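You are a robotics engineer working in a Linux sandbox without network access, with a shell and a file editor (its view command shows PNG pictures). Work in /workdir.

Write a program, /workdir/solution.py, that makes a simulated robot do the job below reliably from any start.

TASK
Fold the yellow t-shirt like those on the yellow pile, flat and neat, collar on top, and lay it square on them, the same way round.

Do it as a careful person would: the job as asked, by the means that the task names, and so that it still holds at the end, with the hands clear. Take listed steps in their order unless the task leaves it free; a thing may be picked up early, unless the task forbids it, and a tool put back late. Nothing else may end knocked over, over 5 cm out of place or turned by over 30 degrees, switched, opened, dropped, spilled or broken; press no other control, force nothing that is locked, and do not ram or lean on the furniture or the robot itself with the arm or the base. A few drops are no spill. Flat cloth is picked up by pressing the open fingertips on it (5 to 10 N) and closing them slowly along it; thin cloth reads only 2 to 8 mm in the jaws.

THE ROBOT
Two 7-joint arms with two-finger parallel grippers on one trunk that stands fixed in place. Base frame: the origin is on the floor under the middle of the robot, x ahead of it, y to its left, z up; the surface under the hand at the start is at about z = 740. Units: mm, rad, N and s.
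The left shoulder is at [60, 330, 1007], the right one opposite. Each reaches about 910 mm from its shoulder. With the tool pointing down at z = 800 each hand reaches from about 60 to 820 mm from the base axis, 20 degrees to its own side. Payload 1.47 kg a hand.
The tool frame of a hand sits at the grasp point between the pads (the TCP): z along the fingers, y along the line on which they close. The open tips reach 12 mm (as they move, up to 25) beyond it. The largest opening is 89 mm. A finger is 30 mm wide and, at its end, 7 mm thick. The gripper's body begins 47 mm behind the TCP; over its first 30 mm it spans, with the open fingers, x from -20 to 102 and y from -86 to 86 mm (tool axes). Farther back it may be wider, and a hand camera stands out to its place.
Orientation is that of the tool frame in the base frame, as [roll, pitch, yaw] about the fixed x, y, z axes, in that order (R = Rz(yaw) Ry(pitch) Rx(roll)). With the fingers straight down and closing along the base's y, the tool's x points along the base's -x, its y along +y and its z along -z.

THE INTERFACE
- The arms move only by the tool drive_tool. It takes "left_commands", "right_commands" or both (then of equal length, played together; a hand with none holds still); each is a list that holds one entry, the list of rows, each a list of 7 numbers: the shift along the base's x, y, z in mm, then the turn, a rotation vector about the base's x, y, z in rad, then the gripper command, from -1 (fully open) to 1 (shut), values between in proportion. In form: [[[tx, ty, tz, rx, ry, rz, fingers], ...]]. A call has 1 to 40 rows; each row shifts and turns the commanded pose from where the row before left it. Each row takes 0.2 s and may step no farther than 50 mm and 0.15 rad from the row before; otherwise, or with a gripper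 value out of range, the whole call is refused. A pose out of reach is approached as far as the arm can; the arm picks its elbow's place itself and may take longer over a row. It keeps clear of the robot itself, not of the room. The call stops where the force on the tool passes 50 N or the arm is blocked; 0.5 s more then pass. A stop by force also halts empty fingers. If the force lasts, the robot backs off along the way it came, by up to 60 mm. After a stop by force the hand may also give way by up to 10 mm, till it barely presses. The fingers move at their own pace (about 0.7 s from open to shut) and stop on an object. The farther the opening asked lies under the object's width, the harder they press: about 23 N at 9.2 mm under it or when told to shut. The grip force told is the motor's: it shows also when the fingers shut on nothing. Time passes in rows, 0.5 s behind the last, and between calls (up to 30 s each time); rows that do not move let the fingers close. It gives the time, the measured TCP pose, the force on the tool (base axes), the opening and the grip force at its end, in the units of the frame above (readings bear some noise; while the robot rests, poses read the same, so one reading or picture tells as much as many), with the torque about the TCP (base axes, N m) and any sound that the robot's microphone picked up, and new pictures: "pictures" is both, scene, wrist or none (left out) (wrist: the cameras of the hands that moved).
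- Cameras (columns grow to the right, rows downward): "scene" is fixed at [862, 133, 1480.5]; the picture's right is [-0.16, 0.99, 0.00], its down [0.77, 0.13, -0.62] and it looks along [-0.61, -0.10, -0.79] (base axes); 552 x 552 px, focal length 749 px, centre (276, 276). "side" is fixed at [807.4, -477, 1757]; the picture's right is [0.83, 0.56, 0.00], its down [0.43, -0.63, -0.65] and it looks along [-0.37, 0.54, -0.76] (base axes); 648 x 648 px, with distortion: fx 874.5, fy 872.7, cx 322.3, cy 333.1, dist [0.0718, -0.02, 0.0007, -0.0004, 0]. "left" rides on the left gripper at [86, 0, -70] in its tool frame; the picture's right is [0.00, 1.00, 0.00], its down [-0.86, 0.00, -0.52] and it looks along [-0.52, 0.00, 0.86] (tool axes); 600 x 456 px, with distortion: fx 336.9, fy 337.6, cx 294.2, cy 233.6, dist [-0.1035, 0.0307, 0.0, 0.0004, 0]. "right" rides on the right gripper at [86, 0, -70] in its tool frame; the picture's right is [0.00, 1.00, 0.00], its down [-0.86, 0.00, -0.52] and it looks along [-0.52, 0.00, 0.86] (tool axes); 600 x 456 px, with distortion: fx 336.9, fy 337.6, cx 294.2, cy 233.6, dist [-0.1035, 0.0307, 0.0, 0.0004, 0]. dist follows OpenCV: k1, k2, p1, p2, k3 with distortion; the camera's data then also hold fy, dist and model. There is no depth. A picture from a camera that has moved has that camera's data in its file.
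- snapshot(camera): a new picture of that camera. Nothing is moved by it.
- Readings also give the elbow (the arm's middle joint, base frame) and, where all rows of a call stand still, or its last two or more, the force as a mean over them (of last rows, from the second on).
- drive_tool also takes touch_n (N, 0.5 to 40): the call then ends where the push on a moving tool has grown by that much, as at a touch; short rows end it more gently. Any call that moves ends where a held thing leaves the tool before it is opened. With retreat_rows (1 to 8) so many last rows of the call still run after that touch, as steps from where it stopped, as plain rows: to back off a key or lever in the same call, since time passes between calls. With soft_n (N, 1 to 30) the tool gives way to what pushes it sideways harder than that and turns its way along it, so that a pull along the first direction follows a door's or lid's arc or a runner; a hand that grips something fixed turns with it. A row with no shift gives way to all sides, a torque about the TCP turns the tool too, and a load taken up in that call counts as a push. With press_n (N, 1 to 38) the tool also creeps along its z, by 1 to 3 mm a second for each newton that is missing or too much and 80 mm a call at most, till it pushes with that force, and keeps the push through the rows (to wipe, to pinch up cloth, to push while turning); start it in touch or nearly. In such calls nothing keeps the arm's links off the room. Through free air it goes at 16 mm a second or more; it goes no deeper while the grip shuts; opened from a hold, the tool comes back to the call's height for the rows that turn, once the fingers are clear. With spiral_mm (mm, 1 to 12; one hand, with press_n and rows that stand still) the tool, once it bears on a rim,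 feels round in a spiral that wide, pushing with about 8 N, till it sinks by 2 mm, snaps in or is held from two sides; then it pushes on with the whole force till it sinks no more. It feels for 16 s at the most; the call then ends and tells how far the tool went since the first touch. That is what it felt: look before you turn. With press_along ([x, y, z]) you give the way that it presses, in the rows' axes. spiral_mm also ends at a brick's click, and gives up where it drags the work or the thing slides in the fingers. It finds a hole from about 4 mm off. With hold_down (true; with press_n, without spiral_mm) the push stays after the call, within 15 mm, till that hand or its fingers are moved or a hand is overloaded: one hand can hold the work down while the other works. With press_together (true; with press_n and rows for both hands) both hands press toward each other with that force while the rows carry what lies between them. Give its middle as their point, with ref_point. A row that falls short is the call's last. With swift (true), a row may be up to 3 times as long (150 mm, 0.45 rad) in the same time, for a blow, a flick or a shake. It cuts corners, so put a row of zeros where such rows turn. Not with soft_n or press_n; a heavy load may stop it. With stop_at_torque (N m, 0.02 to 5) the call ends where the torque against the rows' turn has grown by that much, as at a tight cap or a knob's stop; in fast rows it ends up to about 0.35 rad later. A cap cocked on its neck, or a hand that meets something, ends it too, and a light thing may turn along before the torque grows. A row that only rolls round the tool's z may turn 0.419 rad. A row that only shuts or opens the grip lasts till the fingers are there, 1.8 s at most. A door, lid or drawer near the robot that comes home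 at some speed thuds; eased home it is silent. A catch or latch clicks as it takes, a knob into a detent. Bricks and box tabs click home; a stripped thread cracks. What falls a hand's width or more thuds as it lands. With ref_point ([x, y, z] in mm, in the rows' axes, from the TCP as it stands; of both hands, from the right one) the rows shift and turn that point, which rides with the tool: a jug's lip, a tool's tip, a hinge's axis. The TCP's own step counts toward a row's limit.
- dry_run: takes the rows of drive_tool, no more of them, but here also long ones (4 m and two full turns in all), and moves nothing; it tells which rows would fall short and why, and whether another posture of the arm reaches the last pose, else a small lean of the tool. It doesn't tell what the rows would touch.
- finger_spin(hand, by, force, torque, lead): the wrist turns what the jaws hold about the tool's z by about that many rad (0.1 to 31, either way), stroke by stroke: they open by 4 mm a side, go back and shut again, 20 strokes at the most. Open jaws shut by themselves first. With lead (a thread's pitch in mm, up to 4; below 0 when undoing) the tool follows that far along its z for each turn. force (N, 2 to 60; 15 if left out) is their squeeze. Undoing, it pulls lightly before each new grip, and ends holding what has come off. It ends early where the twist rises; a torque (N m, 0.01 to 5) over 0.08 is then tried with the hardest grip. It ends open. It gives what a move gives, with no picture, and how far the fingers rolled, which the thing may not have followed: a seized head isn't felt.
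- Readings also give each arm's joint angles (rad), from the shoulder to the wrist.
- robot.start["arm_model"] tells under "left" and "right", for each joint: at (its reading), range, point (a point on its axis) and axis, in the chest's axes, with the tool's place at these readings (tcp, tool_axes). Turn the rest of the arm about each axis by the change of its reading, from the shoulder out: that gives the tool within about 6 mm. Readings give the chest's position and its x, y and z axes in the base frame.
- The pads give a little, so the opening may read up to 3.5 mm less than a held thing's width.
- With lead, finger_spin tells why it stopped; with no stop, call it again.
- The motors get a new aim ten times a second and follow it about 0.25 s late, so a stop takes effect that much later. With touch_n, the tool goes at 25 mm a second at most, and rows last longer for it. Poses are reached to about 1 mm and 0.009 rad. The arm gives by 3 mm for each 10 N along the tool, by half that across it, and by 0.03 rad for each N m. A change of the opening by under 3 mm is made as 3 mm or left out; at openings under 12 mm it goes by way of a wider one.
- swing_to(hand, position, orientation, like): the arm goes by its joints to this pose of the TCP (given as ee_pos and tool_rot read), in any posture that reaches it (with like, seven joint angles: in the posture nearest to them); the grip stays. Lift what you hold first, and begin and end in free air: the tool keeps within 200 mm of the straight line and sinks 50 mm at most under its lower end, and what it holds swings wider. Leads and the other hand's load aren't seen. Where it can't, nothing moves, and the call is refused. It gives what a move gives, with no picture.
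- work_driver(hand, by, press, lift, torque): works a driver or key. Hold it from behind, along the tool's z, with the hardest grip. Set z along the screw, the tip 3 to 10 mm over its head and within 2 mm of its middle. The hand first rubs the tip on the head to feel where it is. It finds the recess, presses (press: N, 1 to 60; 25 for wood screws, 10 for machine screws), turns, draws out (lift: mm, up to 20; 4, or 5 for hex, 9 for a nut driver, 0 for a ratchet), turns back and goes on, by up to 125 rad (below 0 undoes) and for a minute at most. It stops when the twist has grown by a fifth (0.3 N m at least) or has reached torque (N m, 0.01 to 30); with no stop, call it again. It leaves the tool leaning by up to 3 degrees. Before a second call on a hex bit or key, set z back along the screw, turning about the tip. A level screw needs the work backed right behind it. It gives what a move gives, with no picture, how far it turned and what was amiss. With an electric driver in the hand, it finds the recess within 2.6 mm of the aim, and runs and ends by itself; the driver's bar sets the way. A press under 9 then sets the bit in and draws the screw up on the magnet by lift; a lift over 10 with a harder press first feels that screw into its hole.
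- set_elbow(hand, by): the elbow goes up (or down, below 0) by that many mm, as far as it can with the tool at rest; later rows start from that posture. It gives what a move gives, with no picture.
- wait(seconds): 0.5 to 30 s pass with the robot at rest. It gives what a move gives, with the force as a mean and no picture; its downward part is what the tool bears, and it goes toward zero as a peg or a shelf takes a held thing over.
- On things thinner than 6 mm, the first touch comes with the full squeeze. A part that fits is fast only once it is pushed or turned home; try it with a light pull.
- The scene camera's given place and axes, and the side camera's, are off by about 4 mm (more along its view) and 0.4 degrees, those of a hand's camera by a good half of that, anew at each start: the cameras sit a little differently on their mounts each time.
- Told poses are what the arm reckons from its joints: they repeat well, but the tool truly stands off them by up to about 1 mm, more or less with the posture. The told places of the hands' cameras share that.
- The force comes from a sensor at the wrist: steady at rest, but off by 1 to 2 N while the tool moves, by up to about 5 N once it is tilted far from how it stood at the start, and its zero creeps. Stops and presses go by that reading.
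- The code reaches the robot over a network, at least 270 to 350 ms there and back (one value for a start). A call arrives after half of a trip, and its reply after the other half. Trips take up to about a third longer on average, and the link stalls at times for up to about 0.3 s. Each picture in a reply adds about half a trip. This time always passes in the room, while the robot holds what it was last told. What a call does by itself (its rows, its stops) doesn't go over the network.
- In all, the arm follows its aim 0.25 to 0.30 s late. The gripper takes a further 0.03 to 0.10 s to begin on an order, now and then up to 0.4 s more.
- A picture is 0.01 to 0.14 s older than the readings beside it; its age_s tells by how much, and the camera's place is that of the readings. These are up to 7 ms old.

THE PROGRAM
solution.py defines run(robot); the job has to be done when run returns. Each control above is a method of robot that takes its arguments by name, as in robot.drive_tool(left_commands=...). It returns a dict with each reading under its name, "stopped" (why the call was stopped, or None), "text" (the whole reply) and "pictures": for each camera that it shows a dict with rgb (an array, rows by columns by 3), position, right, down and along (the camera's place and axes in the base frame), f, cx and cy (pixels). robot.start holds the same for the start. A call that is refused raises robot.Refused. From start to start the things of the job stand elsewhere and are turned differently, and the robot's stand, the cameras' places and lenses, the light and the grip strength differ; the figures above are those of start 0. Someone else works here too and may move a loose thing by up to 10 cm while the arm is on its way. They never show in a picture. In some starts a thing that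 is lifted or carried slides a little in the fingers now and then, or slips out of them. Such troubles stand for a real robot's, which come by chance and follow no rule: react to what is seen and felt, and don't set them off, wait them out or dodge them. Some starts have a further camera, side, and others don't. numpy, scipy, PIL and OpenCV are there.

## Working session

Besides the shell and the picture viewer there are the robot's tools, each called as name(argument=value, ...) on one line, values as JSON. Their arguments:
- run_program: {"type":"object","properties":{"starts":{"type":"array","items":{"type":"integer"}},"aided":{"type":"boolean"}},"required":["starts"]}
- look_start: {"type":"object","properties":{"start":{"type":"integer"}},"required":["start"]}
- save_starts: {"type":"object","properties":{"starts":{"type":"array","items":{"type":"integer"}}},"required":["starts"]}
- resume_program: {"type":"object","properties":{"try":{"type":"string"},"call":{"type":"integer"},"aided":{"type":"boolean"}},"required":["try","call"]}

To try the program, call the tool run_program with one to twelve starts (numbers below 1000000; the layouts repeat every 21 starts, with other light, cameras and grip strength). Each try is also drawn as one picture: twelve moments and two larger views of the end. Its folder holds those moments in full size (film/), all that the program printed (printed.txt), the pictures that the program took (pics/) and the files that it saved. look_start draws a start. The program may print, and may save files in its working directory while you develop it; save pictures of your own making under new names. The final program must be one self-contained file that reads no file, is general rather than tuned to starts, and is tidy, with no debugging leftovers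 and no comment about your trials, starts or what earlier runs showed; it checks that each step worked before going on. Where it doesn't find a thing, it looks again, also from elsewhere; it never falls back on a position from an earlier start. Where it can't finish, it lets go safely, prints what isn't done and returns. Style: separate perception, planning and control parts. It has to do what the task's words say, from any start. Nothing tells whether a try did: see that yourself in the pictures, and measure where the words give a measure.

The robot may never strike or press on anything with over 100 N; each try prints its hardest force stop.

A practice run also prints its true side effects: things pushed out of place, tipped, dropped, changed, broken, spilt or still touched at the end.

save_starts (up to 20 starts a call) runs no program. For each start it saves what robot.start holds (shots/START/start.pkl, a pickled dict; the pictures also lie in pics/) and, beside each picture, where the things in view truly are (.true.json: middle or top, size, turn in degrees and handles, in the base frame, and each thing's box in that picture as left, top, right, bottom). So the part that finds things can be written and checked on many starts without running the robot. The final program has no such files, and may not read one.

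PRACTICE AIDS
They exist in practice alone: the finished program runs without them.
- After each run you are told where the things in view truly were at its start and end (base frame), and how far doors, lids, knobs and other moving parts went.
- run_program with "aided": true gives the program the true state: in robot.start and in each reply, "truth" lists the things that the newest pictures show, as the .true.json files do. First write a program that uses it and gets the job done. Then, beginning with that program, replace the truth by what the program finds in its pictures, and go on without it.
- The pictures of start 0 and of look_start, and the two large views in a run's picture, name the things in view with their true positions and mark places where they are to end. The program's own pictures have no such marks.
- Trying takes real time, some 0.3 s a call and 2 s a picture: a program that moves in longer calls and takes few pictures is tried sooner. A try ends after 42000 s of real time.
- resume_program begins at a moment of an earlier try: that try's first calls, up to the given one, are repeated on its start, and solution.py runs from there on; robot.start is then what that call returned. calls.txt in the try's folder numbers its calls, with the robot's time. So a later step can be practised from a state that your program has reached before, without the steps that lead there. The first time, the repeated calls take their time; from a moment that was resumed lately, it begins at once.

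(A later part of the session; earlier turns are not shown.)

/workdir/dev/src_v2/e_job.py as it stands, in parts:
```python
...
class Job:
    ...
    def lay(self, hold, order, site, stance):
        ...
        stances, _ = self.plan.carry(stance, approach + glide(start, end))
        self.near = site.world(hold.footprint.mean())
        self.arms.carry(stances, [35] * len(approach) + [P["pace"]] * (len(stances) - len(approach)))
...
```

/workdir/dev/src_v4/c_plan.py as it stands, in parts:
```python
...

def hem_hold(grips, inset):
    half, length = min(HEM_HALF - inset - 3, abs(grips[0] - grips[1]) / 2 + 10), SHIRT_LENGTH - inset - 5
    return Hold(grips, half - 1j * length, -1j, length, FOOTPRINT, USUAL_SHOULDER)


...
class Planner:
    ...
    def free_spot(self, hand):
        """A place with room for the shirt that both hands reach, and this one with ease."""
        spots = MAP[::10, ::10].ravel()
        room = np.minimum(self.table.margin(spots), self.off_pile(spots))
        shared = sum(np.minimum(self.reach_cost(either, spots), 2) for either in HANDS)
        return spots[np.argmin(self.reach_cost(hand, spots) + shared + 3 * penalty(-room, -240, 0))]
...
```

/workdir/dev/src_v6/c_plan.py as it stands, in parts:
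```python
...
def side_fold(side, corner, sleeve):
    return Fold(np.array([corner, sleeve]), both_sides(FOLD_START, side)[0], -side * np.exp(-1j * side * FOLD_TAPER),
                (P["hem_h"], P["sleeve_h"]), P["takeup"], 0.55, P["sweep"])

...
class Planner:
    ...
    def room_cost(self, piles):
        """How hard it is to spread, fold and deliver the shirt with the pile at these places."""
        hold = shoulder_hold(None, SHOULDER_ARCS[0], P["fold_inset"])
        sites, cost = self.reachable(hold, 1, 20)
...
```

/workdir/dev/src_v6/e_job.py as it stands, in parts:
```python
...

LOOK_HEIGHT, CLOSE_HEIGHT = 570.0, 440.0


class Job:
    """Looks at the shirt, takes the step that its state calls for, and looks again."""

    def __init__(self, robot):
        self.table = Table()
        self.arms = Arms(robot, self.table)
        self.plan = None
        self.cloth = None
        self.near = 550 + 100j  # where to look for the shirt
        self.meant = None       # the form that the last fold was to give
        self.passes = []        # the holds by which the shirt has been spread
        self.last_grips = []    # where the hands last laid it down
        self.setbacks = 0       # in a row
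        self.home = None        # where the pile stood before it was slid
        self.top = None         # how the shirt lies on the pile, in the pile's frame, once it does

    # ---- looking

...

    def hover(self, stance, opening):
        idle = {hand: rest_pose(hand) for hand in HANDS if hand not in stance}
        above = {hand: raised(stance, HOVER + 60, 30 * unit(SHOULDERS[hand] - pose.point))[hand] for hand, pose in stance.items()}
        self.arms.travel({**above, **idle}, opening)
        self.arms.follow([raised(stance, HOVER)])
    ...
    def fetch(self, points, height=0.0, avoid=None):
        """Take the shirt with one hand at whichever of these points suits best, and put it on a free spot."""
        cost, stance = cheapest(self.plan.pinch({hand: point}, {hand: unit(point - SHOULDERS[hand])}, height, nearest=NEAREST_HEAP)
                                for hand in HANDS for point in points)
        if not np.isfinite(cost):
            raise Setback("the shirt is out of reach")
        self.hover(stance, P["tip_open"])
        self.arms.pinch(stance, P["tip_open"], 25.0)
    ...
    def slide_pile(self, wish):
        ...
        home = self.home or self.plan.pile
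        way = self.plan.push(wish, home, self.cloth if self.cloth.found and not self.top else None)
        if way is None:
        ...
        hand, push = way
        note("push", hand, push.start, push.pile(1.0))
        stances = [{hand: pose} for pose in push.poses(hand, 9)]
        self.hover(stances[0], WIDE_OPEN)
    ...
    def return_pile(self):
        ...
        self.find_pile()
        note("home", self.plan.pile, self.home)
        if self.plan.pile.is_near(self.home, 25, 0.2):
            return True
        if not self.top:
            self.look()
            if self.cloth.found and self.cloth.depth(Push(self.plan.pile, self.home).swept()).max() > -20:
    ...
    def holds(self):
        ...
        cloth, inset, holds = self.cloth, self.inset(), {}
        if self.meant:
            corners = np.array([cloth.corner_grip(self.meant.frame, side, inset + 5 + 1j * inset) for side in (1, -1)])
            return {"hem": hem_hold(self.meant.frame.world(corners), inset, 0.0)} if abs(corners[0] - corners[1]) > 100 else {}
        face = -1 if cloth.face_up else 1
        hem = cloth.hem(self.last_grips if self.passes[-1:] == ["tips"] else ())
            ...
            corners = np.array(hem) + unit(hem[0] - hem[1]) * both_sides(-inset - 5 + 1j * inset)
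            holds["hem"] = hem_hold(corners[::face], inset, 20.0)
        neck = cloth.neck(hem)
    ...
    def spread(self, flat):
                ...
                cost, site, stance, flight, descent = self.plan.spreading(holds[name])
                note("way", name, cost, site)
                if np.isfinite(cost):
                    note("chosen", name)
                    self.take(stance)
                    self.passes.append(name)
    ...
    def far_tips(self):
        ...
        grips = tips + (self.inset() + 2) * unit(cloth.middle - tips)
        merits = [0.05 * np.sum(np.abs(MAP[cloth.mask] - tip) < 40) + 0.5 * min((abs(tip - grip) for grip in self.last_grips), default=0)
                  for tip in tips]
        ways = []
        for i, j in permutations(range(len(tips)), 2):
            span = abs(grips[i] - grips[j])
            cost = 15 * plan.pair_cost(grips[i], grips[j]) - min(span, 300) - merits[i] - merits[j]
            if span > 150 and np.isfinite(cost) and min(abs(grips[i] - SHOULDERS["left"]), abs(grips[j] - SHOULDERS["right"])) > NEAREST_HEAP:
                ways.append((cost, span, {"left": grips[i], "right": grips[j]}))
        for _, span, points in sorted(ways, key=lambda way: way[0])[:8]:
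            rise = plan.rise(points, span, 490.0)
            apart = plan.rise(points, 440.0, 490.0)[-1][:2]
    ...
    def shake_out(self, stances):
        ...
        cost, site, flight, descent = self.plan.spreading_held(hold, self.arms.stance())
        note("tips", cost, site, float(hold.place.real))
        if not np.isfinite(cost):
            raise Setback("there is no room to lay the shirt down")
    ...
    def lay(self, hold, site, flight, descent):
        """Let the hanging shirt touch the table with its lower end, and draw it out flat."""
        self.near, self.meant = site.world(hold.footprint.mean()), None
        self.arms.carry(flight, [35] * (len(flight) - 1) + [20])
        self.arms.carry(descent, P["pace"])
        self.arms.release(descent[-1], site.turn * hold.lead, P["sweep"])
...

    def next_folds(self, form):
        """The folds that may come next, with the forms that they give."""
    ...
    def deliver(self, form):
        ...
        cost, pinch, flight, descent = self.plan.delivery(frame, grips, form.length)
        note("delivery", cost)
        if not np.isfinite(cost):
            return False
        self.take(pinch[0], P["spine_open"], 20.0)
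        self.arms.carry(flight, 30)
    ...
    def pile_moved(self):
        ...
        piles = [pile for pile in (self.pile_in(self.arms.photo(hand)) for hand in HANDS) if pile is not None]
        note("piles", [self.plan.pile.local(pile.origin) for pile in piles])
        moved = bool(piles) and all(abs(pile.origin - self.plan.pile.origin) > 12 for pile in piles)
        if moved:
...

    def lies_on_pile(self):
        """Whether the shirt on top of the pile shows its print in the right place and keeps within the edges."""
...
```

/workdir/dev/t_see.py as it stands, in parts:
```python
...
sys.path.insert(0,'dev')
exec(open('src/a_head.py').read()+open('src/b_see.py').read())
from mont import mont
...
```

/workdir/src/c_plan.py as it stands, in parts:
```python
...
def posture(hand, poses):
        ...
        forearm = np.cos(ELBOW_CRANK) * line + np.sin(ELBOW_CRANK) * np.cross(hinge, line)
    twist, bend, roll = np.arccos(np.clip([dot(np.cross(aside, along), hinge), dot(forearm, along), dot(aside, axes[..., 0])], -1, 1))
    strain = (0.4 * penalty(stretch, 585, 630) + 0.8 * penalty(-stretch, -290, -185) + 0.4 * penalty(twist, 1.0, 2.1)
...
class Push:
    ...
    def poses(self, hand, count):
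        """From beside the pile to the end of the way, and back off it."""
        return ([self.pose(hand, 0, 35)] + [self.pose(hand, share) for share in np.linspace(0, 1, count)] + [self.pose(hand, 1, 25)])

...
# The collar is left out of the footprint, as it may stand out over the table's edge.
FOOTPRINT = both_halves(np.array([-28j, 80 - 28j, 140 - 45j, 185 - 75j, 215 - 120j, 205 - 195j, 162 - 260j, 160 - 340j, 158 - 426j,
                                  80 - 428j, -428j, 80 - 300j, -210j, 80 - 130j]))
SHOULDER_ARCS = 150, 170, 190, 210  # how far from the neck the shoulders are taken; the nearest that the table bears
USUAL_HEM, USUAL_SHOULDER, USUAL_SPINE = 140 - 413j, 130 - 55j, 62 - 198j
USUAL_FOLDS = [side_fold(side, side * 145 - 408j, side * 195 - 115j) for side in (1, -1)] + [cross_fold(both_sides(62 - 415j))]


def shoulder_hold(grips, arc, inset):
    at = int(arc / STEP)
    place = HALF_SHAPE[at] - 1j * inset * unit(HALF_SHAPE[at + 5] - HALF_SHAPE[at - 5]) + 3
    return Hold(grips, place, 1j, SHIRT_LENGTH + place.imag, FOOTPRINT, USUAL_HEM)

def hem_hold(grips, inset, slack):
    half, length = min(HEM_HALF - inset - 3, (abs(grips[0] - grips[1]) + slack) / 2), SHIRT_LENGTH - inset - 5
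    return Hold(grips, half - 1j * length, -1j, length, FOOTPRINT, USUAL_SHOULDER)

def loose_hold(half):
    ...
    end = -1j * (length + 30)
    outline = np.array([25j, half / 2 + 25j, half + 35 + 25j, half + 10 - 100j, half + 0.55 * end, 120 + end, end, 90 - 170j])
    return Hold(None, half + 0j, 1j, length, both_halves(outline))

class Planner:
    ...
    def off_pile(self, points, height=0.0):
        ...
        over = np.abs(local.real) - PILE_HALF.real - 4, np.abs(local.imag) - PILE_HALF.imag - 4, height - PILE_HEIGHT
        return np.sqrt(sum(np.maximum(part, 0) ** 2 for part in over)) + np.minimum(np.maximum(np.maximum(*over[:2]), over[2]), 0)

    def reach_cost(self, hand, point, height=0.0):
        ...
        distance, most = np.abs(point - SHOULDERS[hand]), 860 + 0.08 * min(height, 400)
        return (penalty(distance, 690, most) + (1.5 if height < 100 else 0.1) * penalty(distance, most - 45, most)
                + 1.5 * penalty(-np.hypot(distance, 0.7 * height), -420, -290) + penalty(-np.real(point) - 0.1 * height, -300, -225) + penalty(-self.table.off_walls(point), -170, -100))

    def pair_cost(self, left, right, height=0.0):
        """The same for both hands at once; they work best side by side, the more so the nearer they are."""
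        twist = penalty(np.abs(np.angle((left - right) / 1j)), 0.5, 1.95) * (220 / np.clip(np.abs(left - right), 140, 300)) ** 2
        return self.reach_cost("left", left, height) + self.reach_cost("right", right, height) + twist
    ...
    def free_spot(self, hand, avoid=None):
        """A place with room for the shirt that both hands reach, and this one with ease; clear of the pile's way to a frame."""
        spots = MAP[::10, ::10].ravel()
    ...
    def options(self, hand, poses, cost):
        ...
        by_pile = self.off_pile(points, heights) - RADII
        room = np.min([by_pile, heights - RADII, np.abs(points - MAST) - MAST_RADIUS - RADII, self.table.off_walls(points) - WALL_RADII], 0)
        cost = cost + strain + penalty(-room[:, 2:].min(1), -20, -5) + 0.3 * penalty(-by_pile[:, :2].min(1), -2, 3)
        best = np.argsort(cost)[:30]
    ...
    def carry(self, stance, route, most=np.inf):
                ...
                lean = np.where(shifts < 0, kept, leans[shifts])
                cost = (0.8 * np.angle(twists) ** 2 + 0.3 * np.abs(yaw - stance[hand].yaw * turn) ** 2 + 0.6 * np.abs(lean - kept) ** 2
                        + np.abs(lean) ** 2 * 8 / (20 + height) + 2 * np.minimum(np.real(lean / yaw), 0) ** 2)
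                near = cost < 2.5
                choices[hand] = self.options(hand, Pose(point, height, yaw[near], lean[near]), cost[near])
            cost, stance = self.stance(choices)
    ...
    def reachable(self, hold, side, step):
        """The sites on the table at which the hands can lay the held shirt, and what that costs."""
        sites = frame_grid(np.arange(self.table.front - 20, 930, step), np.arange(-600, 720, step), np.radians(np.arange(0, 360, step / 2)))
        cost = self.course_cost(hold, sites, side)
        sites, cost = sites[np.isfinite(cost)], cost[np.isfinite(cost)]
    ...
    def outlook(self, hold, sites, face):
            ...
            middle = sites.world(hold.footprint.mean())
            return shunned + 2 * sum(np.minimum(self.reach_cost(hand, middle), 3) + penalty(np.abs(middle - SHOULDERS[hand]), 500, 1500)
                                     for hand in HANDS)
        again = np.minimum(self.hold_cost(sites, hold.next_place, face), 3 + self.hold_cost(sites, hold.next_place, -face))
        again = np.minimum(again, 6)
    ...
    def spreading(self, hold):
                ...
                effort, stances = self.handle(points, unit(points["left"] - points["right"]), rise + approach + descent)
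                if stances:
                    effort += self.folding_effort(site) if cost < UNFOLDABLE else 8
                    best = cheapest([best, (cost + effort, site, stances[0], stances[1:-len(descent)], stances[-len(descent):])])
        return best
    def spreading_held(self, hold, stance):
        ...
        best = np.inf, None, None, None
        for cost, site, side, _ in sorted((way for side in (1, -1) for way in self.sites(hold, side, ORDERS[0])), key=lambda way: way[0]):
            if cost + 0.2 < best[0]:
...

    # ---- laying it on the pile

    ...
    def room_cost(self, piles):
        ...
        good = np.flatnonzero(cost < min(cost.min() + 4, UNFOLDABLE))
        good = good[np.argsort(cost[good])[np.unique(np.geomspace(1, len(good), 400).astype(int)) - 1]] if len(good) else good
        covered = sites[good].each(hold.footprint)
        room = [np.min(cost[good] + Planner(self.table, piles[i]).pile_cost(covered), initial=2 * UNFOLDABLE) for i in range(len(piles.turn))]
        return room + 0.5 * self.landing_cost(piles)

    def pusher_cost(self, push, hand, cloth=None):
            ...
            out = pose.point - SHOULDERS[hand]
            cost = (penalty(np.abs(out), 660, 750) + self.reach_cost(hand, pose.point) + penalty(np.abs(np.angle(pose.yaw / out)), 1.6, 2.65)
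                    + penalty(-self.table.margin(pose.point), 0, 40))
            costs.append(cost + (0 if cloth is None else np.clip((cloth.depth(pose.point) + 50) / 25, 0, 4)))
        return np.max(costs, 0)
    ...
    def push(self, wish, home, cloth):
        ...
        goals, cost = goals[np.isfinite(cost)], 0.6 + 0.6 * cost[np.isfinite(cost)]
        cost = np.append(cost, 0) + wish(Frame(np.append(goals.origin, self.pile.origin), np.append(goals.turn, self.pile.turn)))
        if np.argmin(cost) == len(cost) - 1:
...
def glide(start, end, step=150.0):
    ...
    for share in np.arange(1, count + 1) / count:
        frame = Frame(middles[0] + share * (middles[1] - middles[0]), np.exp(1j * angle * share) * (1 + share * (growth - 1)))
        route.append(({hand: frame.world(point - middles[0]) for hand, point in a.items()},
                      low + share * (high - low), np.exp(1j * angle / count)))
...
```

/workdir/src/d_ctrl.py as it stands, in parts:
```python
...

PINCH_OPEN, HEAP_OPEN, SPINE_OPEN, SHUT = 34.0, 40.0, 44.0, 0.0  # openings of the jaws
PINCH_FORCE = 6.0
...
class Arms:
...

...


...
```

```bash
cd /workdir; cat > /tmp/e2.py <<'E'
exec(open('/tmp/ed.py').read())
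A,B,C,D,J='a_head.py','b_see.py','c_plan.py','d_ctrl.py','e_job.py'
def line(f,start,new):
    L=open('src/'+f).read().split('\n'); k=[i for i,l in enumerate(L) if l.startswith(start)]; assert len(k)==1,(start,k)
    L[k[0]]=new.rstrip('\n'); open('src/'+f,'w').write('\n'.join(L))
line(C,'    twist, bend, roll =','''    cosines = dot(np.cross(aside, along), hinge), dot(forearm, along), dot(aside, axes[..., 0])
    twist, bend, roll = np.arccos(np.clip(cosines, -1, 1))''')
line(C,'        return ([self.pose(hand, 0, 35)]','''        pushing = [self.pose(hand, share) for share in np.linspace(0, 1, count)]
        return [self.pose(hand, 0, 35), *pushing, self.pose(hand, 1, 25)]''')
between(C,'FOOTPRINT = both_halves','SHOULDER_ARCS =','''FOOTPRINT = both_halves(np.array([-28j, 80 - 28j, 140 - 45j, 185 - 75j, 215 - 120j, 205 - 195j, 162 - 260j, 160 - 340j,
                                  158 - 426j, 80 - 428j, -428j, 80 - 300j, -210j, 80 - 130j]))
''')
line(C,'USUAL_FOLDS =','''USUAL_FOLDS = [side_fold(1, 145 - 408j, 195 - 115j), side_fold(-1, -145 - 408j, -195 - 115j),
               cross_fold(both_sides(62 - 415j))]''')
line(C,'    outline = np.array([25j','''    outline = np.array([25j, half / 2 + 25j, half + 35 + 25j, half + 10 - 100j,
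                        half + 0.55 * end, 120 + end, end, 90 - 170j])''')
line(C,'        return np.sqrt(sum(np.maximum(part, 0)','''        inside = np.minimum(np.maximum(np.maximum(*over[:2]), over[2]), 0)
        return np.sqrt(sum(np.maximum(part, 0) ** 2 for part in over)) + inside''')
between(C,'        return (penalty(distance, 690, most)','\n    def pair_cost','''        too_far = penalty(distance, 690, most) + (1.5 if height < 100 else 0.1) * penalty(distance, most - 45, most)
        too_near = 1.5 * penalty(-np.hypot(distance, 0.7 * height), -420, -290)
        by_trunk = penalty(-np.real(point) - 0.1 * height, -300, -225)
        return too_far + too_near + by_trunk + penalty(-self.table.off_walls(point), -170, -100)
''')
line(C,'        twist = penalty(np.abs(np.angle((left','''        span = (left - right) / 1j
        twist = penalty(np.abs(np.angle(span)), 0.5, 1.95) * (220 / np.clip(np.abs(span), 140, 300)) ** 2''')
line(C,'        """A place with room for the shirt that both','''        """A place with room for the shirt that both hands reach, and this one with ease.

        With a frame to avoid, it also leaves room for the pile to go there.
        """''')
line(C,'        room = np.min([by_pile, heights','''        room = np.min([by_pile, heights - RADII, np.abs(points - MAST) - MAST_RADIUS - RADII,
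                       self.table.off_walls(points) - WALL_RADII], 0)''')
between(C,'                cost = (0.8 * np.angle(twists)','                near = cost','''                cost = (0.8 * np.angle(twists) ** 2 + 0.3 * np.abs(yaw - stance[hand].yaw * turn) ** 2
                        + 0.6 * np.abs(lean - kept) ** 2 + np.abs(lean) ** 2 * 8 / (20 + height)
                        + 2 * np.minimum(np.real(lean / yaw), 0) ** 2)
''')
line(C,'        sites = frame_grid(np.arange(self.table.front','''        sites = frame_grid(np.arange(self.table.front - 20, 930, step), np.arange(-600, 720, step),
                           np.radians(np.arange(0, 360, step / 2)))''')
between(C,'            return shunned + 2 * sum(np.minimum','        again = np.minimum(self.hold_cost','''            return shunned + 2 * sum(np.minimum(self.reach_cost(hand, middle), 3)
                                     + penalty(np.abs(middle - SHOULDERS[hand]), 500, 1500) for hand in HANDS)
''')
line(C,'                    best = cheapest([best, (cost + effort, site, stances[0]','''                    parts = stances[0], stances[1:-len(descent)], stances[-len(descent):]
                    best = cheapest([best, (cost + effort, site, *parts)])''')
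line(C,'        for cost, site, side, _ in sorted(','''        choices = [choice for side in (1, -1) for choice in self.sites(hold, side, ORDERS[0])]
        for cost, site, side, _ in sorted(choices, key=lambda choice: choice[0]):''')
line(C,'        good = good[np.argsort(cost[good])','''        if len(good):  # all of the best sites, and ever fewer of the worse ones
            good = good[np.argsort(cost[good])[np.unique(np.geomspace(1, len(good), 400).astype(int)) - 1]]''')
line(C,'        room = [np.min(cost[good] + Planner','''        room = [np.min(cost[good] + Planner(self.table, piles[i]).pile_cost(covered), initial=2 * UNFOLDABLE)
                for i in range(len(piles.turn))]''')
between(C,'            cost = (penalty(np.abs(out), 660, 750)','            costs.append(cost +','''            cost = (penalty(np.abs(out), 660, 750) + self.reach_cost(hand, pose.point)
                    + penalty(np.abs(np.angle(pose.yaw / out)), 1.6, 2.65) + penalty(-self.table.margin(pose.point), 0, 40))
''')
line(C,'        cost = np.append(cost, 0) + wish(','''        or_staying = Frame(np.append(goals.origin, self.pile.origin), np.append(goals.turn, self.pile.turn))
        cost = np.append(cost, 0) + wish(or_staying)''')
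line(C,'        frame = Frame(middles[0] + share','''        frame = Frame(middles[0] + share * (middles[1] - middles[0]),
                      np.exp(1j * angle * share) * (1 + share * (growth - 1)))''')
sub(C,'''def shoulder_hold(grips, arc, inset):
''','''def shoulder_hold(grips, arc, inset):
    """The hold by the upper edge, so far along it from the neck."""
''')
sub(C,'''def hem_hold(grips, inset, slack):
    half, length = min(HEM_HALF - inset - 3, (abs(grips[0] - grips[1]) + slack) / 2), SHIRT_LENGTH - inset - 5
''','''def hem_hold(grips, inset):
    """The hold by the corners of the hem, which is drawn out a little if it lies slack."""
    half, length = min(HEM_HALF - inset - 3, abs(grips[0] - grips[1]) / 2 + 10), SHIRT_LENGTH - inset - 5
''')
between(D,'            commands = {hand + "_commands": [[[','            self.reading = self.robot.drive_tool(**commands','''            commands = {hand + "_commands": [[[*map(float, row), command(self.jaws[hand])]
                                              for row in steps[first:first + count]]] for hand, steps in rows.items()}
''')
line(D,'            count = max(int(np.ceil(max(np.linalg','''            needs = [max(np.linalg.norm(shifts[hand]) / pace, np.linalg.norm(turns[hand]) / 0.14) for hand in now]
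            count = max(int(np.ceil(max(needs))), 1)''')
line(D,'        self.reading = self.robot.drive_tool(**{hand','''        self.reading = self.robot.drive_tool(**{hand + "_commands": rows for hand in stance},
                                             press_n=PINCH_FORCE, press_along=[0, 0, -1])''')
line(D,'            self.follow([raised(stance, by, away * max(','''            onward = [raised(stance, by, away * max(stroke + on, half)) for by, on in ((2, 0), (30, 8), (HOVER, 8))]
            self.follow(onward, [12, 20, 45])''')
between(D,'                with suppress(Setback):\n                    self.follow([raised({hand: pose}, 25)','\n\ndef command','''                clear = raised({hand: pose}, HOVER + 20 - pose.height, 25 * unit(SHOULDERS[hand] - pose.point))
                with suppress(Setback):
                    self.follow([raised({hand: pose}, 25), clear], 20)
''')
sub(D,'''def command(opening):
''','''def command(opening):
    """The gripper command for an opening."""
''')
sub(D,'''def raised(stance, by, shift=0j):
''','''def raised(stance, by, shift=0j):
    """A stance, which is a pose for each hand that takes part, so much higher and shifted."""
''')

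# ---------------- the job
between(J,'LOOK_HEIGHT, CLOSE_HEIGHT','class Job','''LOOK_HEIGHT, CLOSE_HEIGHT = 570.0, 440.0
ATTEMPT_STEPS = 12  # about as many as it takes to spread, fold and deliver the shirt once
MOST_SETBACKS = 9   # in a row


class Allowance:
    """The number of steps and the time that a part of the job may take."""

    def __init__(self, steps, seconds):
        self.steps, self.seconds = steps, seconds
        self.taken, self.begun = 0, time.time()

    def covers(self, more):
        """Whether so many more steps fit in, at the pace so far."""
        pace = (time.time() - self.begun) / max(self.taken, 1)
        return self.taken + more <= self.steps and (self.taken + more) * pace < self.seconds


''')
between(J,'        self.near = 550 + 100j','    # ---- looking','''        self.allowance = None
        self.near = 550 + 100j  # where to look for the shirt
        self.meant = None       # the form that the last fold was to give
        self.passes = []        # the holds by which the shirt has been spread
        self.last_grips = []    # where the hands last laid it down
        self.setbacks = 0       # in a row
        self.home = None        # where the pile stood before it was slid
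        self.delivered = False  # whether the shirt has been laid on the pile
        self.top = None         # how it lies there, in the pile's frame
        self.neat = False       # whether it lies there as it should

''')
sub(J,'P["fold_inset"]','INSET');sub(J,'P["tip_open"]','HEAP_OPEN',3);sub(J,'P["sweep"]','STROKE',2);sub(J,'P["spine_open"]','SPINE_OPEN');sub(J,'P["pace"]','25')
sub(J,'''    def hover(self, stance, opening):
''','''    def hover(self, stance, opening):
        """Bring the hands of a stance over their places, and the other one to rest."""
''')
line(J,'        above = {hand: raised(stance, HOVER + 60','''        above = {hand: raised(stance, HOVER + 60, 30 * unit(SHOULDERS[hand] - pose.point))[hand]
                 for hand, pose in stance.items()}''')
between(J,'        cost, stance = cheapest(self.plan.pinch({hand: point}','        if not np.isfinite(cost):','''        print("Taking the shirt to a free spot.")
        cost, stance = cheapest(
            self.plan.pinch({hand: point}, {hand: unit(point - SHOULDERS[hand])}, height, nearest=NEAREST_HEAP)
            for hand in HANDS for point in points)
''')
sub(J,'self.cloth if self.cloth.found and not self.top else None','self.cloth if self.cloth.found and not self.delivered else None')
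sub(J,'''        note("push", hand, push.start, push.pile(1.0))
''','''        print("Sliding the pile.")
''')
sub(J,'''        note("home", self.plan.pile, self.home)
''','')
sub(J,'        if not self.top:\n            self.look()','        if not self.delivered:\n            self.look()')
between(J,'        if self.meant:\n            corners','        face = -1 if cloth.face_up','')
sub(J,'hem_hold(corners[::face], inset, 20.0)','hem_hold(corners[::face], inset)')
sub(J,'''                note("way", name, cost, site)
''','')
sub(J,'''                    note("chosen", name)
''','''                    print(f"Spreading the shirt by its {name}.")
''')
between(J,'        merits = [0.05','        for _, span, points in sorted','''        merits = [0.05 * np.sum(np.abs(MAP[cloth.mask] - tip) < 40)
                  + 0.5 * min((abs(tip - grip) for grip in self.last_grips), default=0) for tip in tips]
        ways = []
        for i, j in permutations(range(len(tips)), 2):
            points, span = {"left": grips[i], "right": grips[j]}, abs(grips[i] - grips[j])
            cost = 15 * plan.pair_cost(grips[i], grips[j]) - min(span, 300) - merits[i] - merits[j]
            if span > 150 and np.isfinite(cost) and all(abs(points[hand] - SHOULDERS[hand]) > NEAREST_HEAP for hand in HANDS):
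                ways.append((cost, span, points))
''')
between(J,'            rise = plan.rise(points, span, 490.0)','            if stances:\n                return stances[:-1]','''            stretched = *plan.rise(points, 440.0, 490.0)[-1][:2], 1
            route = plan.rise(points, span, 490.0) + [stretched]
            _, stances = plan.handle(points, unit(points["left"] - points["right"]), route, nearest=NEAREST_HEAP)
''')
sub(J,'''        self.take(stances[0], HEAP_OPEN, 8.0)
        self.passes.append("tips")
        self.meant = None
''','''        print("Spreading the shirt by two corners.")
        self.take(stances[0], HEAP_OPEN, 8.0)
        self.passes.append("tips")
''')
sub(J,'''        note("tips", cost, site, float(hold.place.real))
''','')
sub(J,'self.near, self.meant = site.world(hold.footprint.mean()), None','self.near = site.world(hold.footprint.mean())')
between(J,'    def next_folds(self, form):','    # ---- laying it on the pile','''    def next_folds(self, form, farther):
        """The folds that may come next, with the forms that they give; the hem is taken so much farther in."""
        cloth, frame, inset = self.cloth, form.frame, self.inset()
        if len(form.folded) == 2:
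            corners = [cloth.corner_grip(frame, side, inset + 4 + 1j * (inset + farther)) for side in (1, -1)]
            return [(cross_fold(corners), form)]
        return [(side_fold(side, cloth.corner_grip(frame, side, inset + 1j * (18 + farther)),
                           cloth.sleeve_grip(frame, side, inset + 3), second=bool(form.folded)),
                 replace(form, folded=form.folded + (side,))) for side in (1, -1) if side not in form.folded]

    def fold(self, form):
        """Make the next fold, the harder side first; gives False if not all that are to come are within reach."""
        plan, frame = self.plan, form.frame
        if not form.folded and np.isinf(plan.fold(USUAL_FOLDS[-1], frame)[0] + plan.hold_cost(frame, USUAL_SPINE, 1)):
            return False
        for farther in (0, 14, 28) if form.folded else (0, 14):
            ways = [(*plan.fold(fold, frame), fold, meant) for fold, meant in self.next_folds(form, farther)]
            cost, stances, fold, meant = max(ways, key=lambda way: way[0])
            if np.isfinite(cost):
                break
        else:
            return False
        in_half, across = len(form.folded) == 2, frame.turn * fold.across
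        print("Folding the shirt in half." if in_half else "Folding a side in.")
        self.take(stances[0], thickness=10.0 if in_half else 5.0, shift=across * PINCH_OPEN / 2)
        self.meant = meant
        self.arms.carry(stances[1:], 15)
        self.arms.release(stances[-1], across, fold.stroke)
        return True

''')
sub(J,'''        note("delivery", cost)
''','')
sub(J,'''        self.take(pinch[0], SPINE_OPEN, 20.0)
''','''        print("Laying the shirt on the pile.")
        self.take(pinch[0], SPINE_OPEN, 20.0)
''')
sub(J,'''        self.arms.release(descent[-1], -1j * self.plan.pile.turn, STROKE)
''','''        self.delivered = True
        self.arms.release(descent[-1], -1j * self.plan.pile.turn, STROKE)
''')
sub(J,'''        note("piles", [self.plan.pile.local(pile.origin) for pile in piles])
''','')
s=open('src/'+J).read(); i=s.index('    def lies_on_pile(self):')
open('src/'+J,'w').write(s[:i]+'''    def lies_neatly(self):
        """Whether the shirt on top of the pile shows its print in the right place and keeps within the edges."""
        pile = self.plan.pile
        for height in (CLOSE_HEIGHT, LOOK_HEIGHT):
            photo = self.photo_of(pile.origin, height)
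            seen = find_top(photo, self.table, pile)
            if seen:
                self.top = Frame(pile.local(seen.origin), seen.turn / pile.turn)
                off, askew, over = self.top.origin, np.angle(self.top.turn), overhang(photo, self.table, pile, 10)
                print(f"Its print lies {off.real:.0f} mm across and {off.imag:.0f} mm up from the pile's, "
                      f"turned by {np.degrees(askew):.0f} degrees; {over:.0f} square mm of cloth hang over.")
                return abs(off.real) < 20 and -5 < off.imag < 30 and abs(askew) < 0.15 and over < 150
        return False

    def inspect(self):
        """Give True if the shirt is to stay on the pile; take it off if it is not neat and can be folded anew."""
        self.neat = self.lies_neatly()
        if self.neat or not self.allowance.covers(ATTEMPT_STEPS):
            return True
        self.take_off_pile()
        return False

    def take_off_pile(self):
        self.delivered, self.top = False, None
        self.fetch(self.plan.pile.world(np.array([0, 50j, -50j])), PILE_HEIGHT)

    # ---- one step after the other

    def carry_on(self, form):
        """Take the next step with a shirt that lies square and face down; gives False if it is out of reach."""
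        if form.doubled:
            return self.slide_pile(self.plan.landing_cost) or self.deliver(form)
        return self.fold(form)

    def start_over(self, flat):
        """Take the next step with a shirt that has to be laid out anew."""
        if self.meant or self.setbacks % 3 == 2:
            self.fetch(self.cloth.inner_points())
        elif self.setbacks or not self.slide_pile(self.plan.room_cost):
            self.spread(flat)

    def advance(self):
        """Look, and take the next step; gives True once the shirt lies on the pile to stay."""
        if self.plan is None:
            self.survey()
        if self.delivered:
            return self.inspect()
        self.find_pile()
        self.look()
        if not self.cloth.found:
            self.take_off_pile()
            return False
        form = self.cloth.form(self.meant)
        if form and not self.cloth.face_up:
            if self.setbacks < 4 and self.carry_on(form):
                return False
            self.plan.tried.append(form.frame)
        self.start_over(flat=form is not None)
        return False

    def repeat(self, step, allowance):
        """Take a step again and again, also after setbacks; gives whether it told in time that its work is done."""
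        self.allowance, self.setbacks = allowance, 0
        while allowance.covers(1) and self.setbacks < MOST_SETBACKS:
            allowance.taken += 1
            try:
                if step():
                    return True
                self.setbacks = 0
            except (Setback, self.arms.robot.Refused) as trouble:
                print("Setback:", trouble)
                self.setbacks += 1
                self.let_go()
        return False


def run(robot):
    job = Job(robot)
    job.repeat(job.advance, Allowance(steps=72, seconds=35500))
    returned = job.repeat(job.return_pile, Allowance(steps=8, seconds=5000))
    if not job.delivered:
        print("Not done: the shirt does not lie folded on the pile.")
    elif not job.neat:
        print("Not done: the shirt lies on the pile, but not neatly.")
    if not returned:
        print("Not done: the pile does not stand where it stood.")
    if job.neat and returned:
        print("Done: the shirt lies folded on the pile.")
''')
E
python /tmp/e2.py; awk 'length>125{print FILENAME":"FNR": "$0}' src/*.py; grep -n 'P\[\|P\.get\|note(' src/*.py; bash dev/build.sh final; python -m pyflakes solution.py 2>&1 | head; cat dev/mock_script.py
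```

```text
src/e_job.py:241:             if span > 150 and np.isfinite(cost) and all(abs(points[hand] - SHOULDERS[hand]) > NEAREST_HEAP for hand in HANDS):
src/b_see.py:141:            self.top = hull_mask(MAP[morphed(self.top | part, cv2.MORPH_GRADIENT, 3) & (self.top | part)])
src/b_see.py:143:            points = MAP[self.top]
src/b_see.py:159:        points = MAP[bow]
src/b_see.py:223:        self.mask = ndimage.binary_fill_holes(morphed(parts[0] | (red & hull_mask(MAP[parts[0]])), cv2.MORPH_CLOSE, 3))
src/b_see.py:226:        self.middle = MAP[self.mask].mean()
src/b_see.py:228:        self.unseen = MAP[morphed(self.mask, cv2.MORPH_DILATE, 5) & ~known & ~behind_pile]
src/b_see.py:229:        self.creases = MAP[np.abs(smoothed(light, self.depths > 6, 2) - smoothed(light, self.depths > 6, 8)) > 0.05]
src/b_see.py:239:        line = ndimage.gaussian_filter1d(MAP[rows, columns], 1.0, mode="wrap")
src/c_plan.py:275:        spots = MAP[::10, ::10].ravel()
src/e_job.py:235:        merits = [0.05 * np.sum(np.abs(MAP[cloth.mask] - tip) < 40)
1778 solution.py
python3.13: No module named pyflakes
_lay=Job.lay;_F=[None];SHIRT_SHAPE=both_halves(HALF_SHAPE)
_spreading=Planner.spreading
def lay(self,hold,site,flight,descent):
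    h=self.arms.stance();_lay(self,hold,site,flight,descent)
    s=np.sign(site.local(descent[-1]['left'].point).real)
    if hold.grips is None:
        sh=both_halves(np.array([-60j,150-60j,190-140j,160-170j,158-426j,-429j]))+40j
        M.poly=site.world(sh);M.bow=site if s<0 else None;M.flat=False
    else:
        face=s*(1 if abs(M.taken['left'].point-hold.grips[0])<1 else -1)
        drooped=both_halves(np.append(HALF_SHAPE[:95:2],[200-110j,195-190j,160-200j,158-426j,-429j]))
        M.poly=site.world(drooped);_F[0]=site;M.bow=site if face<0 else None;M.flat=getattr(M,'n',0)>0;M.n=1
Job.lay=lay
_take=Job.take
def take(self,stance,*a,**k): M.taken=stance;return _take(self,stance,*a,**k)
Job.take=take
_form=Cloth.form
Cloth.form=lambda s,m:_form(s,m) if getattr(M,'flat',False) else None
_fold=Job.fold
def fold(self,form):
    _rel=Arms.release;got=[]
    Arms.release=lambda s,st,away,*a:(got.append(away),_rel(s,st,away,*a))
    r=_fold(self,form);Arms.release=_rel
    if r:
        a=got[0]/_F[0].turn;l=_F[0].local(M.poly)
        l=resampled(np.append(l,l[0]),5)
        if abs(a.imag)>.5: l=l.real+1j*np.maximum(l.imag,-212)
        elif a.real>0: l=np.maximum(l.real,-92-.037*l.imag)+1j*l.imag
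        else: l=np.minimum(l.real,92+.037*l.imag)+1j*l.imag
        M.poly=_F[0].world(l)
    return r
Job.fold=fold
_del=Job.deliver
def deliver(self,form):
    r=_del(self,form)
    if r: M.packet=M.pile;M.poly=None
    return r
Job.deliver=deliver
_slide=Job.slide_pile
def slide_pile(self,wish):
    r=_slide(self,wish)
    if r:
        M.pile=Frame(complex(self.plan.pile.origin)+6-5j,complex(self.plan.pile.turn)*np.exp(.04j))
        if M.packet is not None: M.packet=M.pile
    return r
Job.slide_pile=slide_pile
```

```bash
cd /workdir; cat > /tmp/e3.py <<'E'
exec(open('/tmp/ed.py').read())
sub('e_job.py','''            if span > 150 and np.isfinite(cost) and all(abs(points[hand] - SHOULDERS[hand]) > NEAREST_HEAP for hand in HANDS):
''','''            gentle = all(abs(points[hand] - SHOULDERS[hand]) > NEAREST_HEAP for hand in HANDS)
            if span > 150 and gentle and np.isfinite(cost):
''')
E
python /tmp/e3.py; bash dev/build.sh final; python - <<'E'
import ast,re,collections
s=open('/workdir/solution.py').read();t=ast.parse(s)
names=collections.Counter(re.findall(r'[A-Za-z_]\w*',s))
for n in ast.walk(t):
    if isinstance(n,(ast.FunctionDef,ast.ClassDef)) and names[n.name]<2: print('unused',n.name)
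    if isinstance(n,ast.Name) and isinstance(n.ctx,ast.Store) and names[n.id]<2: print('unused',n.id)
    if isinstance(n,ast.alias) and names[n.asname or n.name]<2: print('unused',n.name)
    if isinstance(n,ast.FunctionDef):
        used={x.id for x in ast.walk(n) if isinstance(x,ast.Name) and isinstance(x.ctx,ast.Load)}
        for a in n.args.args:
            if a.arg not in used and a.arg!='self': print('arg',n.name,a.arg)
        for x in ast.walk(n):
            if isinstance(x,ast.Name) and isinstance(x.ctx,ast.Store) and x.id not in used and x.id!='_': print('local',n.name,x.id)
import builtins
g={};exec(compile(s,'s','exec'),g)
import symtable
def walk(tb):
    for sy in tb.get_symbols():
        if sy.is_global() and sy.is_referenced() and sy.get_name() not in g and not hasattr(builtins,sy.get_name()): print('undefined',sy.get_name(),tb.get_name())
    for c in tb.get_children(): walk(c)
walk(symtable.symtable(s,'s','exec'))
E
cat > dev/v0.py <<'E'
_print=print
def print(*a): note("PRINT",*a)
_A=Allowance.__init__
def _init(s,steps,seconds): _A(s,min(steps,16),seconds)
Allowance.__init__=_init
E
bash dev/build.sh dev/v0.py; (python dev/mock.py 0 4 9 12 19 & python dev/mock.py 1 3 7 14 18; wait); for k in 0 4 9 12 19 1 3 7 14 18; do echo -n "$k: "; grep -E "PRINT|Error|Traceback" /tmp/mock/$k/log.txt | sed -E 's/^ *PRINT //; s/Spreading the shirt by (its )?//; s/ the shirt//' | tr '\n' ' '; echo; done
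```

```text
1779 solution.py
unused __getitem__
undefined lost top
1842 solution.py
1 cpu 7 t 232 0 setbacks
3 cpu 11 t 233 0 setbacks
7 cpu 8 t 228 0 setbacks
14 cpu 7 t 278 0 setbacks
18 cpu 12 t 320 0 setbacks
0 cpu 9 t 298 0 setbacks
4 cpu 11 t 280 0 setbacks
9 cpu 9 t 273 0 setbacks
12 cpu 9 t 280 0 setbacks
19 cpu 11 t 285 0 setbacks
0: Sliding the pile. two corners. hem. shoulders. Folding a side in. Folding a side in. Folding in half. Sliding the pile. Laying on the pile. Its print lies 0 mm across and 0 mm up from the pile's, turned by -0 degrees; 0 square mm of cloth hang over. Sliding the pile. Done: lies folded on the pile. 
4: Sliding the pile. two corners. hem. shoulders. Folding a side in. Folding a side in. Folding in half. Laying on the pile. Its print lies -0 mm across and 1 mm up from the pile's, turned by -0 degrees; 0 square mm of cloth hang over. Sliding the pile. Done: lies folded on the pile. 
9: Sliding the pile. two corners. hem. shoulders. Folding a side in. Folding a side in. Folding in half. Laying on the pile. Its print lies 0 mm across and 0 mm up from the pile's, turned by -0 degrees; 0 square mm of cloth hang over. Sliding the pile. Done: lies folded on the pile. 
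12: Sliding the pile. two corners. hem. shoulders. Folding a side in. Folding a side in. Folding in half. Laying on the pile. Its print lies 1 mm across and 0 mm up from the pile's, turned by 0 degrees; 0 square mm of cloth hang over. Sliding the pile. Done: lies folded on the pile. 
19: Sliding the pile. two corners. hem. shoulders. Folding a side in. Folding a side in. Folding in half. Laying on the pile. Its print lies 1 mm across and 0 mm up from the pile's, turned by -0 degrees; 0 square mm of cloth hang over. Sliding the pile. Done: lies folded on the pile. 
1: two corners. hem. shoulders. Folding a side in. Folding a side in. Folding in half. Laying on the pile. Its print lies -0 mm across and 1 mm up from the pile's, turned by 1 degrees; 0 square mm of cloth hang over. Done: lies folded on the pile. 
3: two corners. hem. shoulders. Folding a side in. Folding a side in. Folding in half. Laying on the pile. Its print lies 0 mm across and 1 mm up from the pile's, turned by 1 degrees; 0 square mm of cloth hang over. Done: lies folded on the pile. 
7: two corners. hem. shoulders. Folding a side in. Folding a side in. Folding in half. Laying on the pile. Its print lies -0 mm across and 1 mm up from the pile's, turned by 1 degrees; 0 square mm of cloth hang over. Done: lies folded on the pile. 
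14: Sliding the pile. two corners. hem. shoulders. Folding a side in. Folding a side in. Folding in half. Laying on the pile. Its print lies 1 mm across and 0 mm up from the pile's, turned by -0 degrees; 0 square mm of cloth hang over. Sliding the pile. Done: lies folded on the pile. 
18: two corners. Sliding the pile. hem. shoulders. Folding a side in. Folding a side in. Folding in half. Laying on the pile. Its print lies 0 mm across and 1 mm up from the pile's, turned by -0 degrees; 0 square mm of cloth hang over. Sliding the pile. Done: lies folded on the pile. 
```

```bash
cd /workdir; bash dev/build.sh final; cat > /tmp/t.py <<'E'
exec(open('dev/cl.py').read())
import sys
for d in sorted(glob.glob(sys.argv[1])):
    T,_=world(d);txt=open(d+'/log.txt').read().split('\n')
    fs=[next(x.split()[2] for x in txt[i:] if 'snap' in x) for i,l in enumerate(txt) if '> find_pile' in l]
    fs+=['p01_left','p02_right']
    for i,l in enumerate(txt):
        if '> pile_moved' in l: fs+=[x.split()[2] for x in txt[i+1:i+3] if 'snap' in x]
    errs=[];miss=[];mar=[]
    for f in fs:
        ph,t=load(f'{d}/{f}.pkl')
        tp=[x for x in things(t) if x['name'].startswith('folded')]
        ps=find_piles(ph,T)
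        if not ps: miss.append(f[:4]);continue
        v=ph.top_view(PILE_HEIGHT)
        for fr in ps:
            if not tp: continue
            errs.append((np.degrees(np.angle(fr.turn/np.exp(1j*np.radians(tp[0]['yaw'])))),abs(fr.origin-complex(*tp[0]['centre'][:2]))))
            mar.append(v.lettering(fr)-v.lettering(Frame(fr.world(2*BOW_PLACE),-fr.turn)))
    e=np.abs(errs)
    print(d[5:],len(fs),'max turn err %.1f'%e[:,0].max(),'place',np.sort(e[:,1])[-3:].round(),'margins',np.sort(mar)[:3].round(2),'miss',miss)
E
(python /tmp/t.py 'runs/022_*' & python /tmp/t.py 'runs/020_*'; wait)
```

```text
1779 solution.py
020_start21 16 max turn err 17.2 place [ 6. 18. 20.] margins [0.1  0.1  0.25] miss ['p01_', 'p02_']
020_start24 16 max turn err 3.9 place [ 5. 15. 16.] margins [0.06 0.1  0.1 ] miss ['p01_', 'p43_']
020_start26 14 max turn err 10.5 place [ 4. 24. 25.] margins [0.07 0.08 0.14] miss ['p01_']
020_start31 15 max turn err 1.7 place [ 7.  7. 11.] margins [0.09 0.12 0.28] miss []
020_start33 20 max turn err 173.3 place [  6.   6. 321.] margins [0.1  0.28 0.28] miss []
020_start39 17 max turn err 1.0 place [2. 2. 2.] margins [0.26 0.26 0.26] miss ['p01_']
022_start25 17 max turn err 1.2 place [ 3. 28. 29.] margins [0.07 0.07 0.26] miss ['p45_']
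022_start34 31 max turn err 2.7 place [4. 7. 8.] margins [0.27 0.27 0.28] miss ['p01_', 'p72_', 'p109']
022_start35 32 max turn err 2.2 place [ 9. 13. 14.] margins [0.08 0.09 0.27] miss []
022_start36 27 max turn err 2.7 place [ 6. 14. 14.] margins [0.11 0.12 0.27] miss ['p87_']
022_start40 17 max turn err 1.5 place [ 3. 20. 23.] margins [0.06 0.06 0.25] miss ['p47_']
022_start54 37 max turn err 1.9 place [4. 5. 5.] margins [0.27 0.27 0.27] miss ['p99_', 'p34_', 'p35_', 'p71_']
```

```bash
cd /workdir; grep -H "^ *piles" runs/02[02]_*/log.txt | sed 's/runs.//; s/.log.txt: *//'; cat > /tmp/t2.py <<'E'
exec(open('dev/cl.py').read())
import sys
for d in sorted(glob.glob(sys.argv[1])):
    T,_=world(d);txt=open(d+'/log.txt').read().split('\n')
    fs=[('find',next(x.split()[2] for x in txt[i:] if 'snap' in x)) for i,l in enumerate(txt) if '> find_pile' in l]
    fs=fs[:1]+fs[-3:]+[('surv','p01_left'),('surv','p02_right')]
    for i,l in enumerate(txt):
        if '> pile_moved' in l: fs+=[('air',x.split()[2]) for x in txt[i+1:i+3] if 'snap' in x]
    for k,f in fs:
        ph,t=load(f'{d}/{f}.pkl')
        tp=[x for x in things(t) if x['name'].startswith('folded')]
        for fr in find_piles(ph,T):
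            if not tp: continue
            e=abs(fr.origin-complex(*tp[0]['centre'][:2]))
            if e>6: print(d[5:],k,f,round(e),round(np.degrees(np.angle(fr.turn/np.exp(1j*np.radians(tp[0]['yaw']))))))
E
(python /tmp/t2.py 'runs/022_*' & python /tmp/t2.py 'runs/020_*'; wait)
```

```text
020_start21piles [(3,2)]
020_start24piles []
020_start26piles [(4,2)]
020_start31piles [(-6,11) (4,3)]
022_start25piles [(1,3)]
022_start34piles [(5,2)]
022_start34piles [(4,3)]
022_start35piles [(2.68,0.03)]
022_start35piles [(2.59,-0.40)]
022_start36piles [(-0.21,1.88)]
022_start40piles [(0.72,-0.41)]
022_start54piles []
022_start54piles []
020_start21 find p45_right 20 17
020_start21 find p46_right 18 16
020_start24 find p46_right 16 4
020_start24 find p47_right 15 3
020_start26 find p39_right 25 9
020_start26 find p40_right 24 10
020_start31 find p44_right 7 1
020_start31 find p45_right 7 0
020_start31 air p40_left 11 1
022_start25 find p49_right 29 0
022_start25 find p50_right 28 1
022_start34 air p73_right 8 2
022_start34 air p110_right 7 3
022_start35 find p112_right 14 2
022_start35 find p113_right 13 2
022_start35 air p108_left 9 1
022_start36 find p90_right 14 -3
022_start36 find p91_right 14 -2
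022_start40 find p51_right 20 0
022_start40 find p52_left 23 0
```

```bash
cd /workdir; sed -i 's/abs(pile.origin - self.plan.pile.origin) > 12 for pile in piles/abs(pile.origin - self.plan.pile.origin) > 15 for pile in piles/' src/e_job.py; bash dev/build.sh final; rm -rf dev/src_v7; cp -r src dev/src_v7
```

```text
1779 solution.py
```

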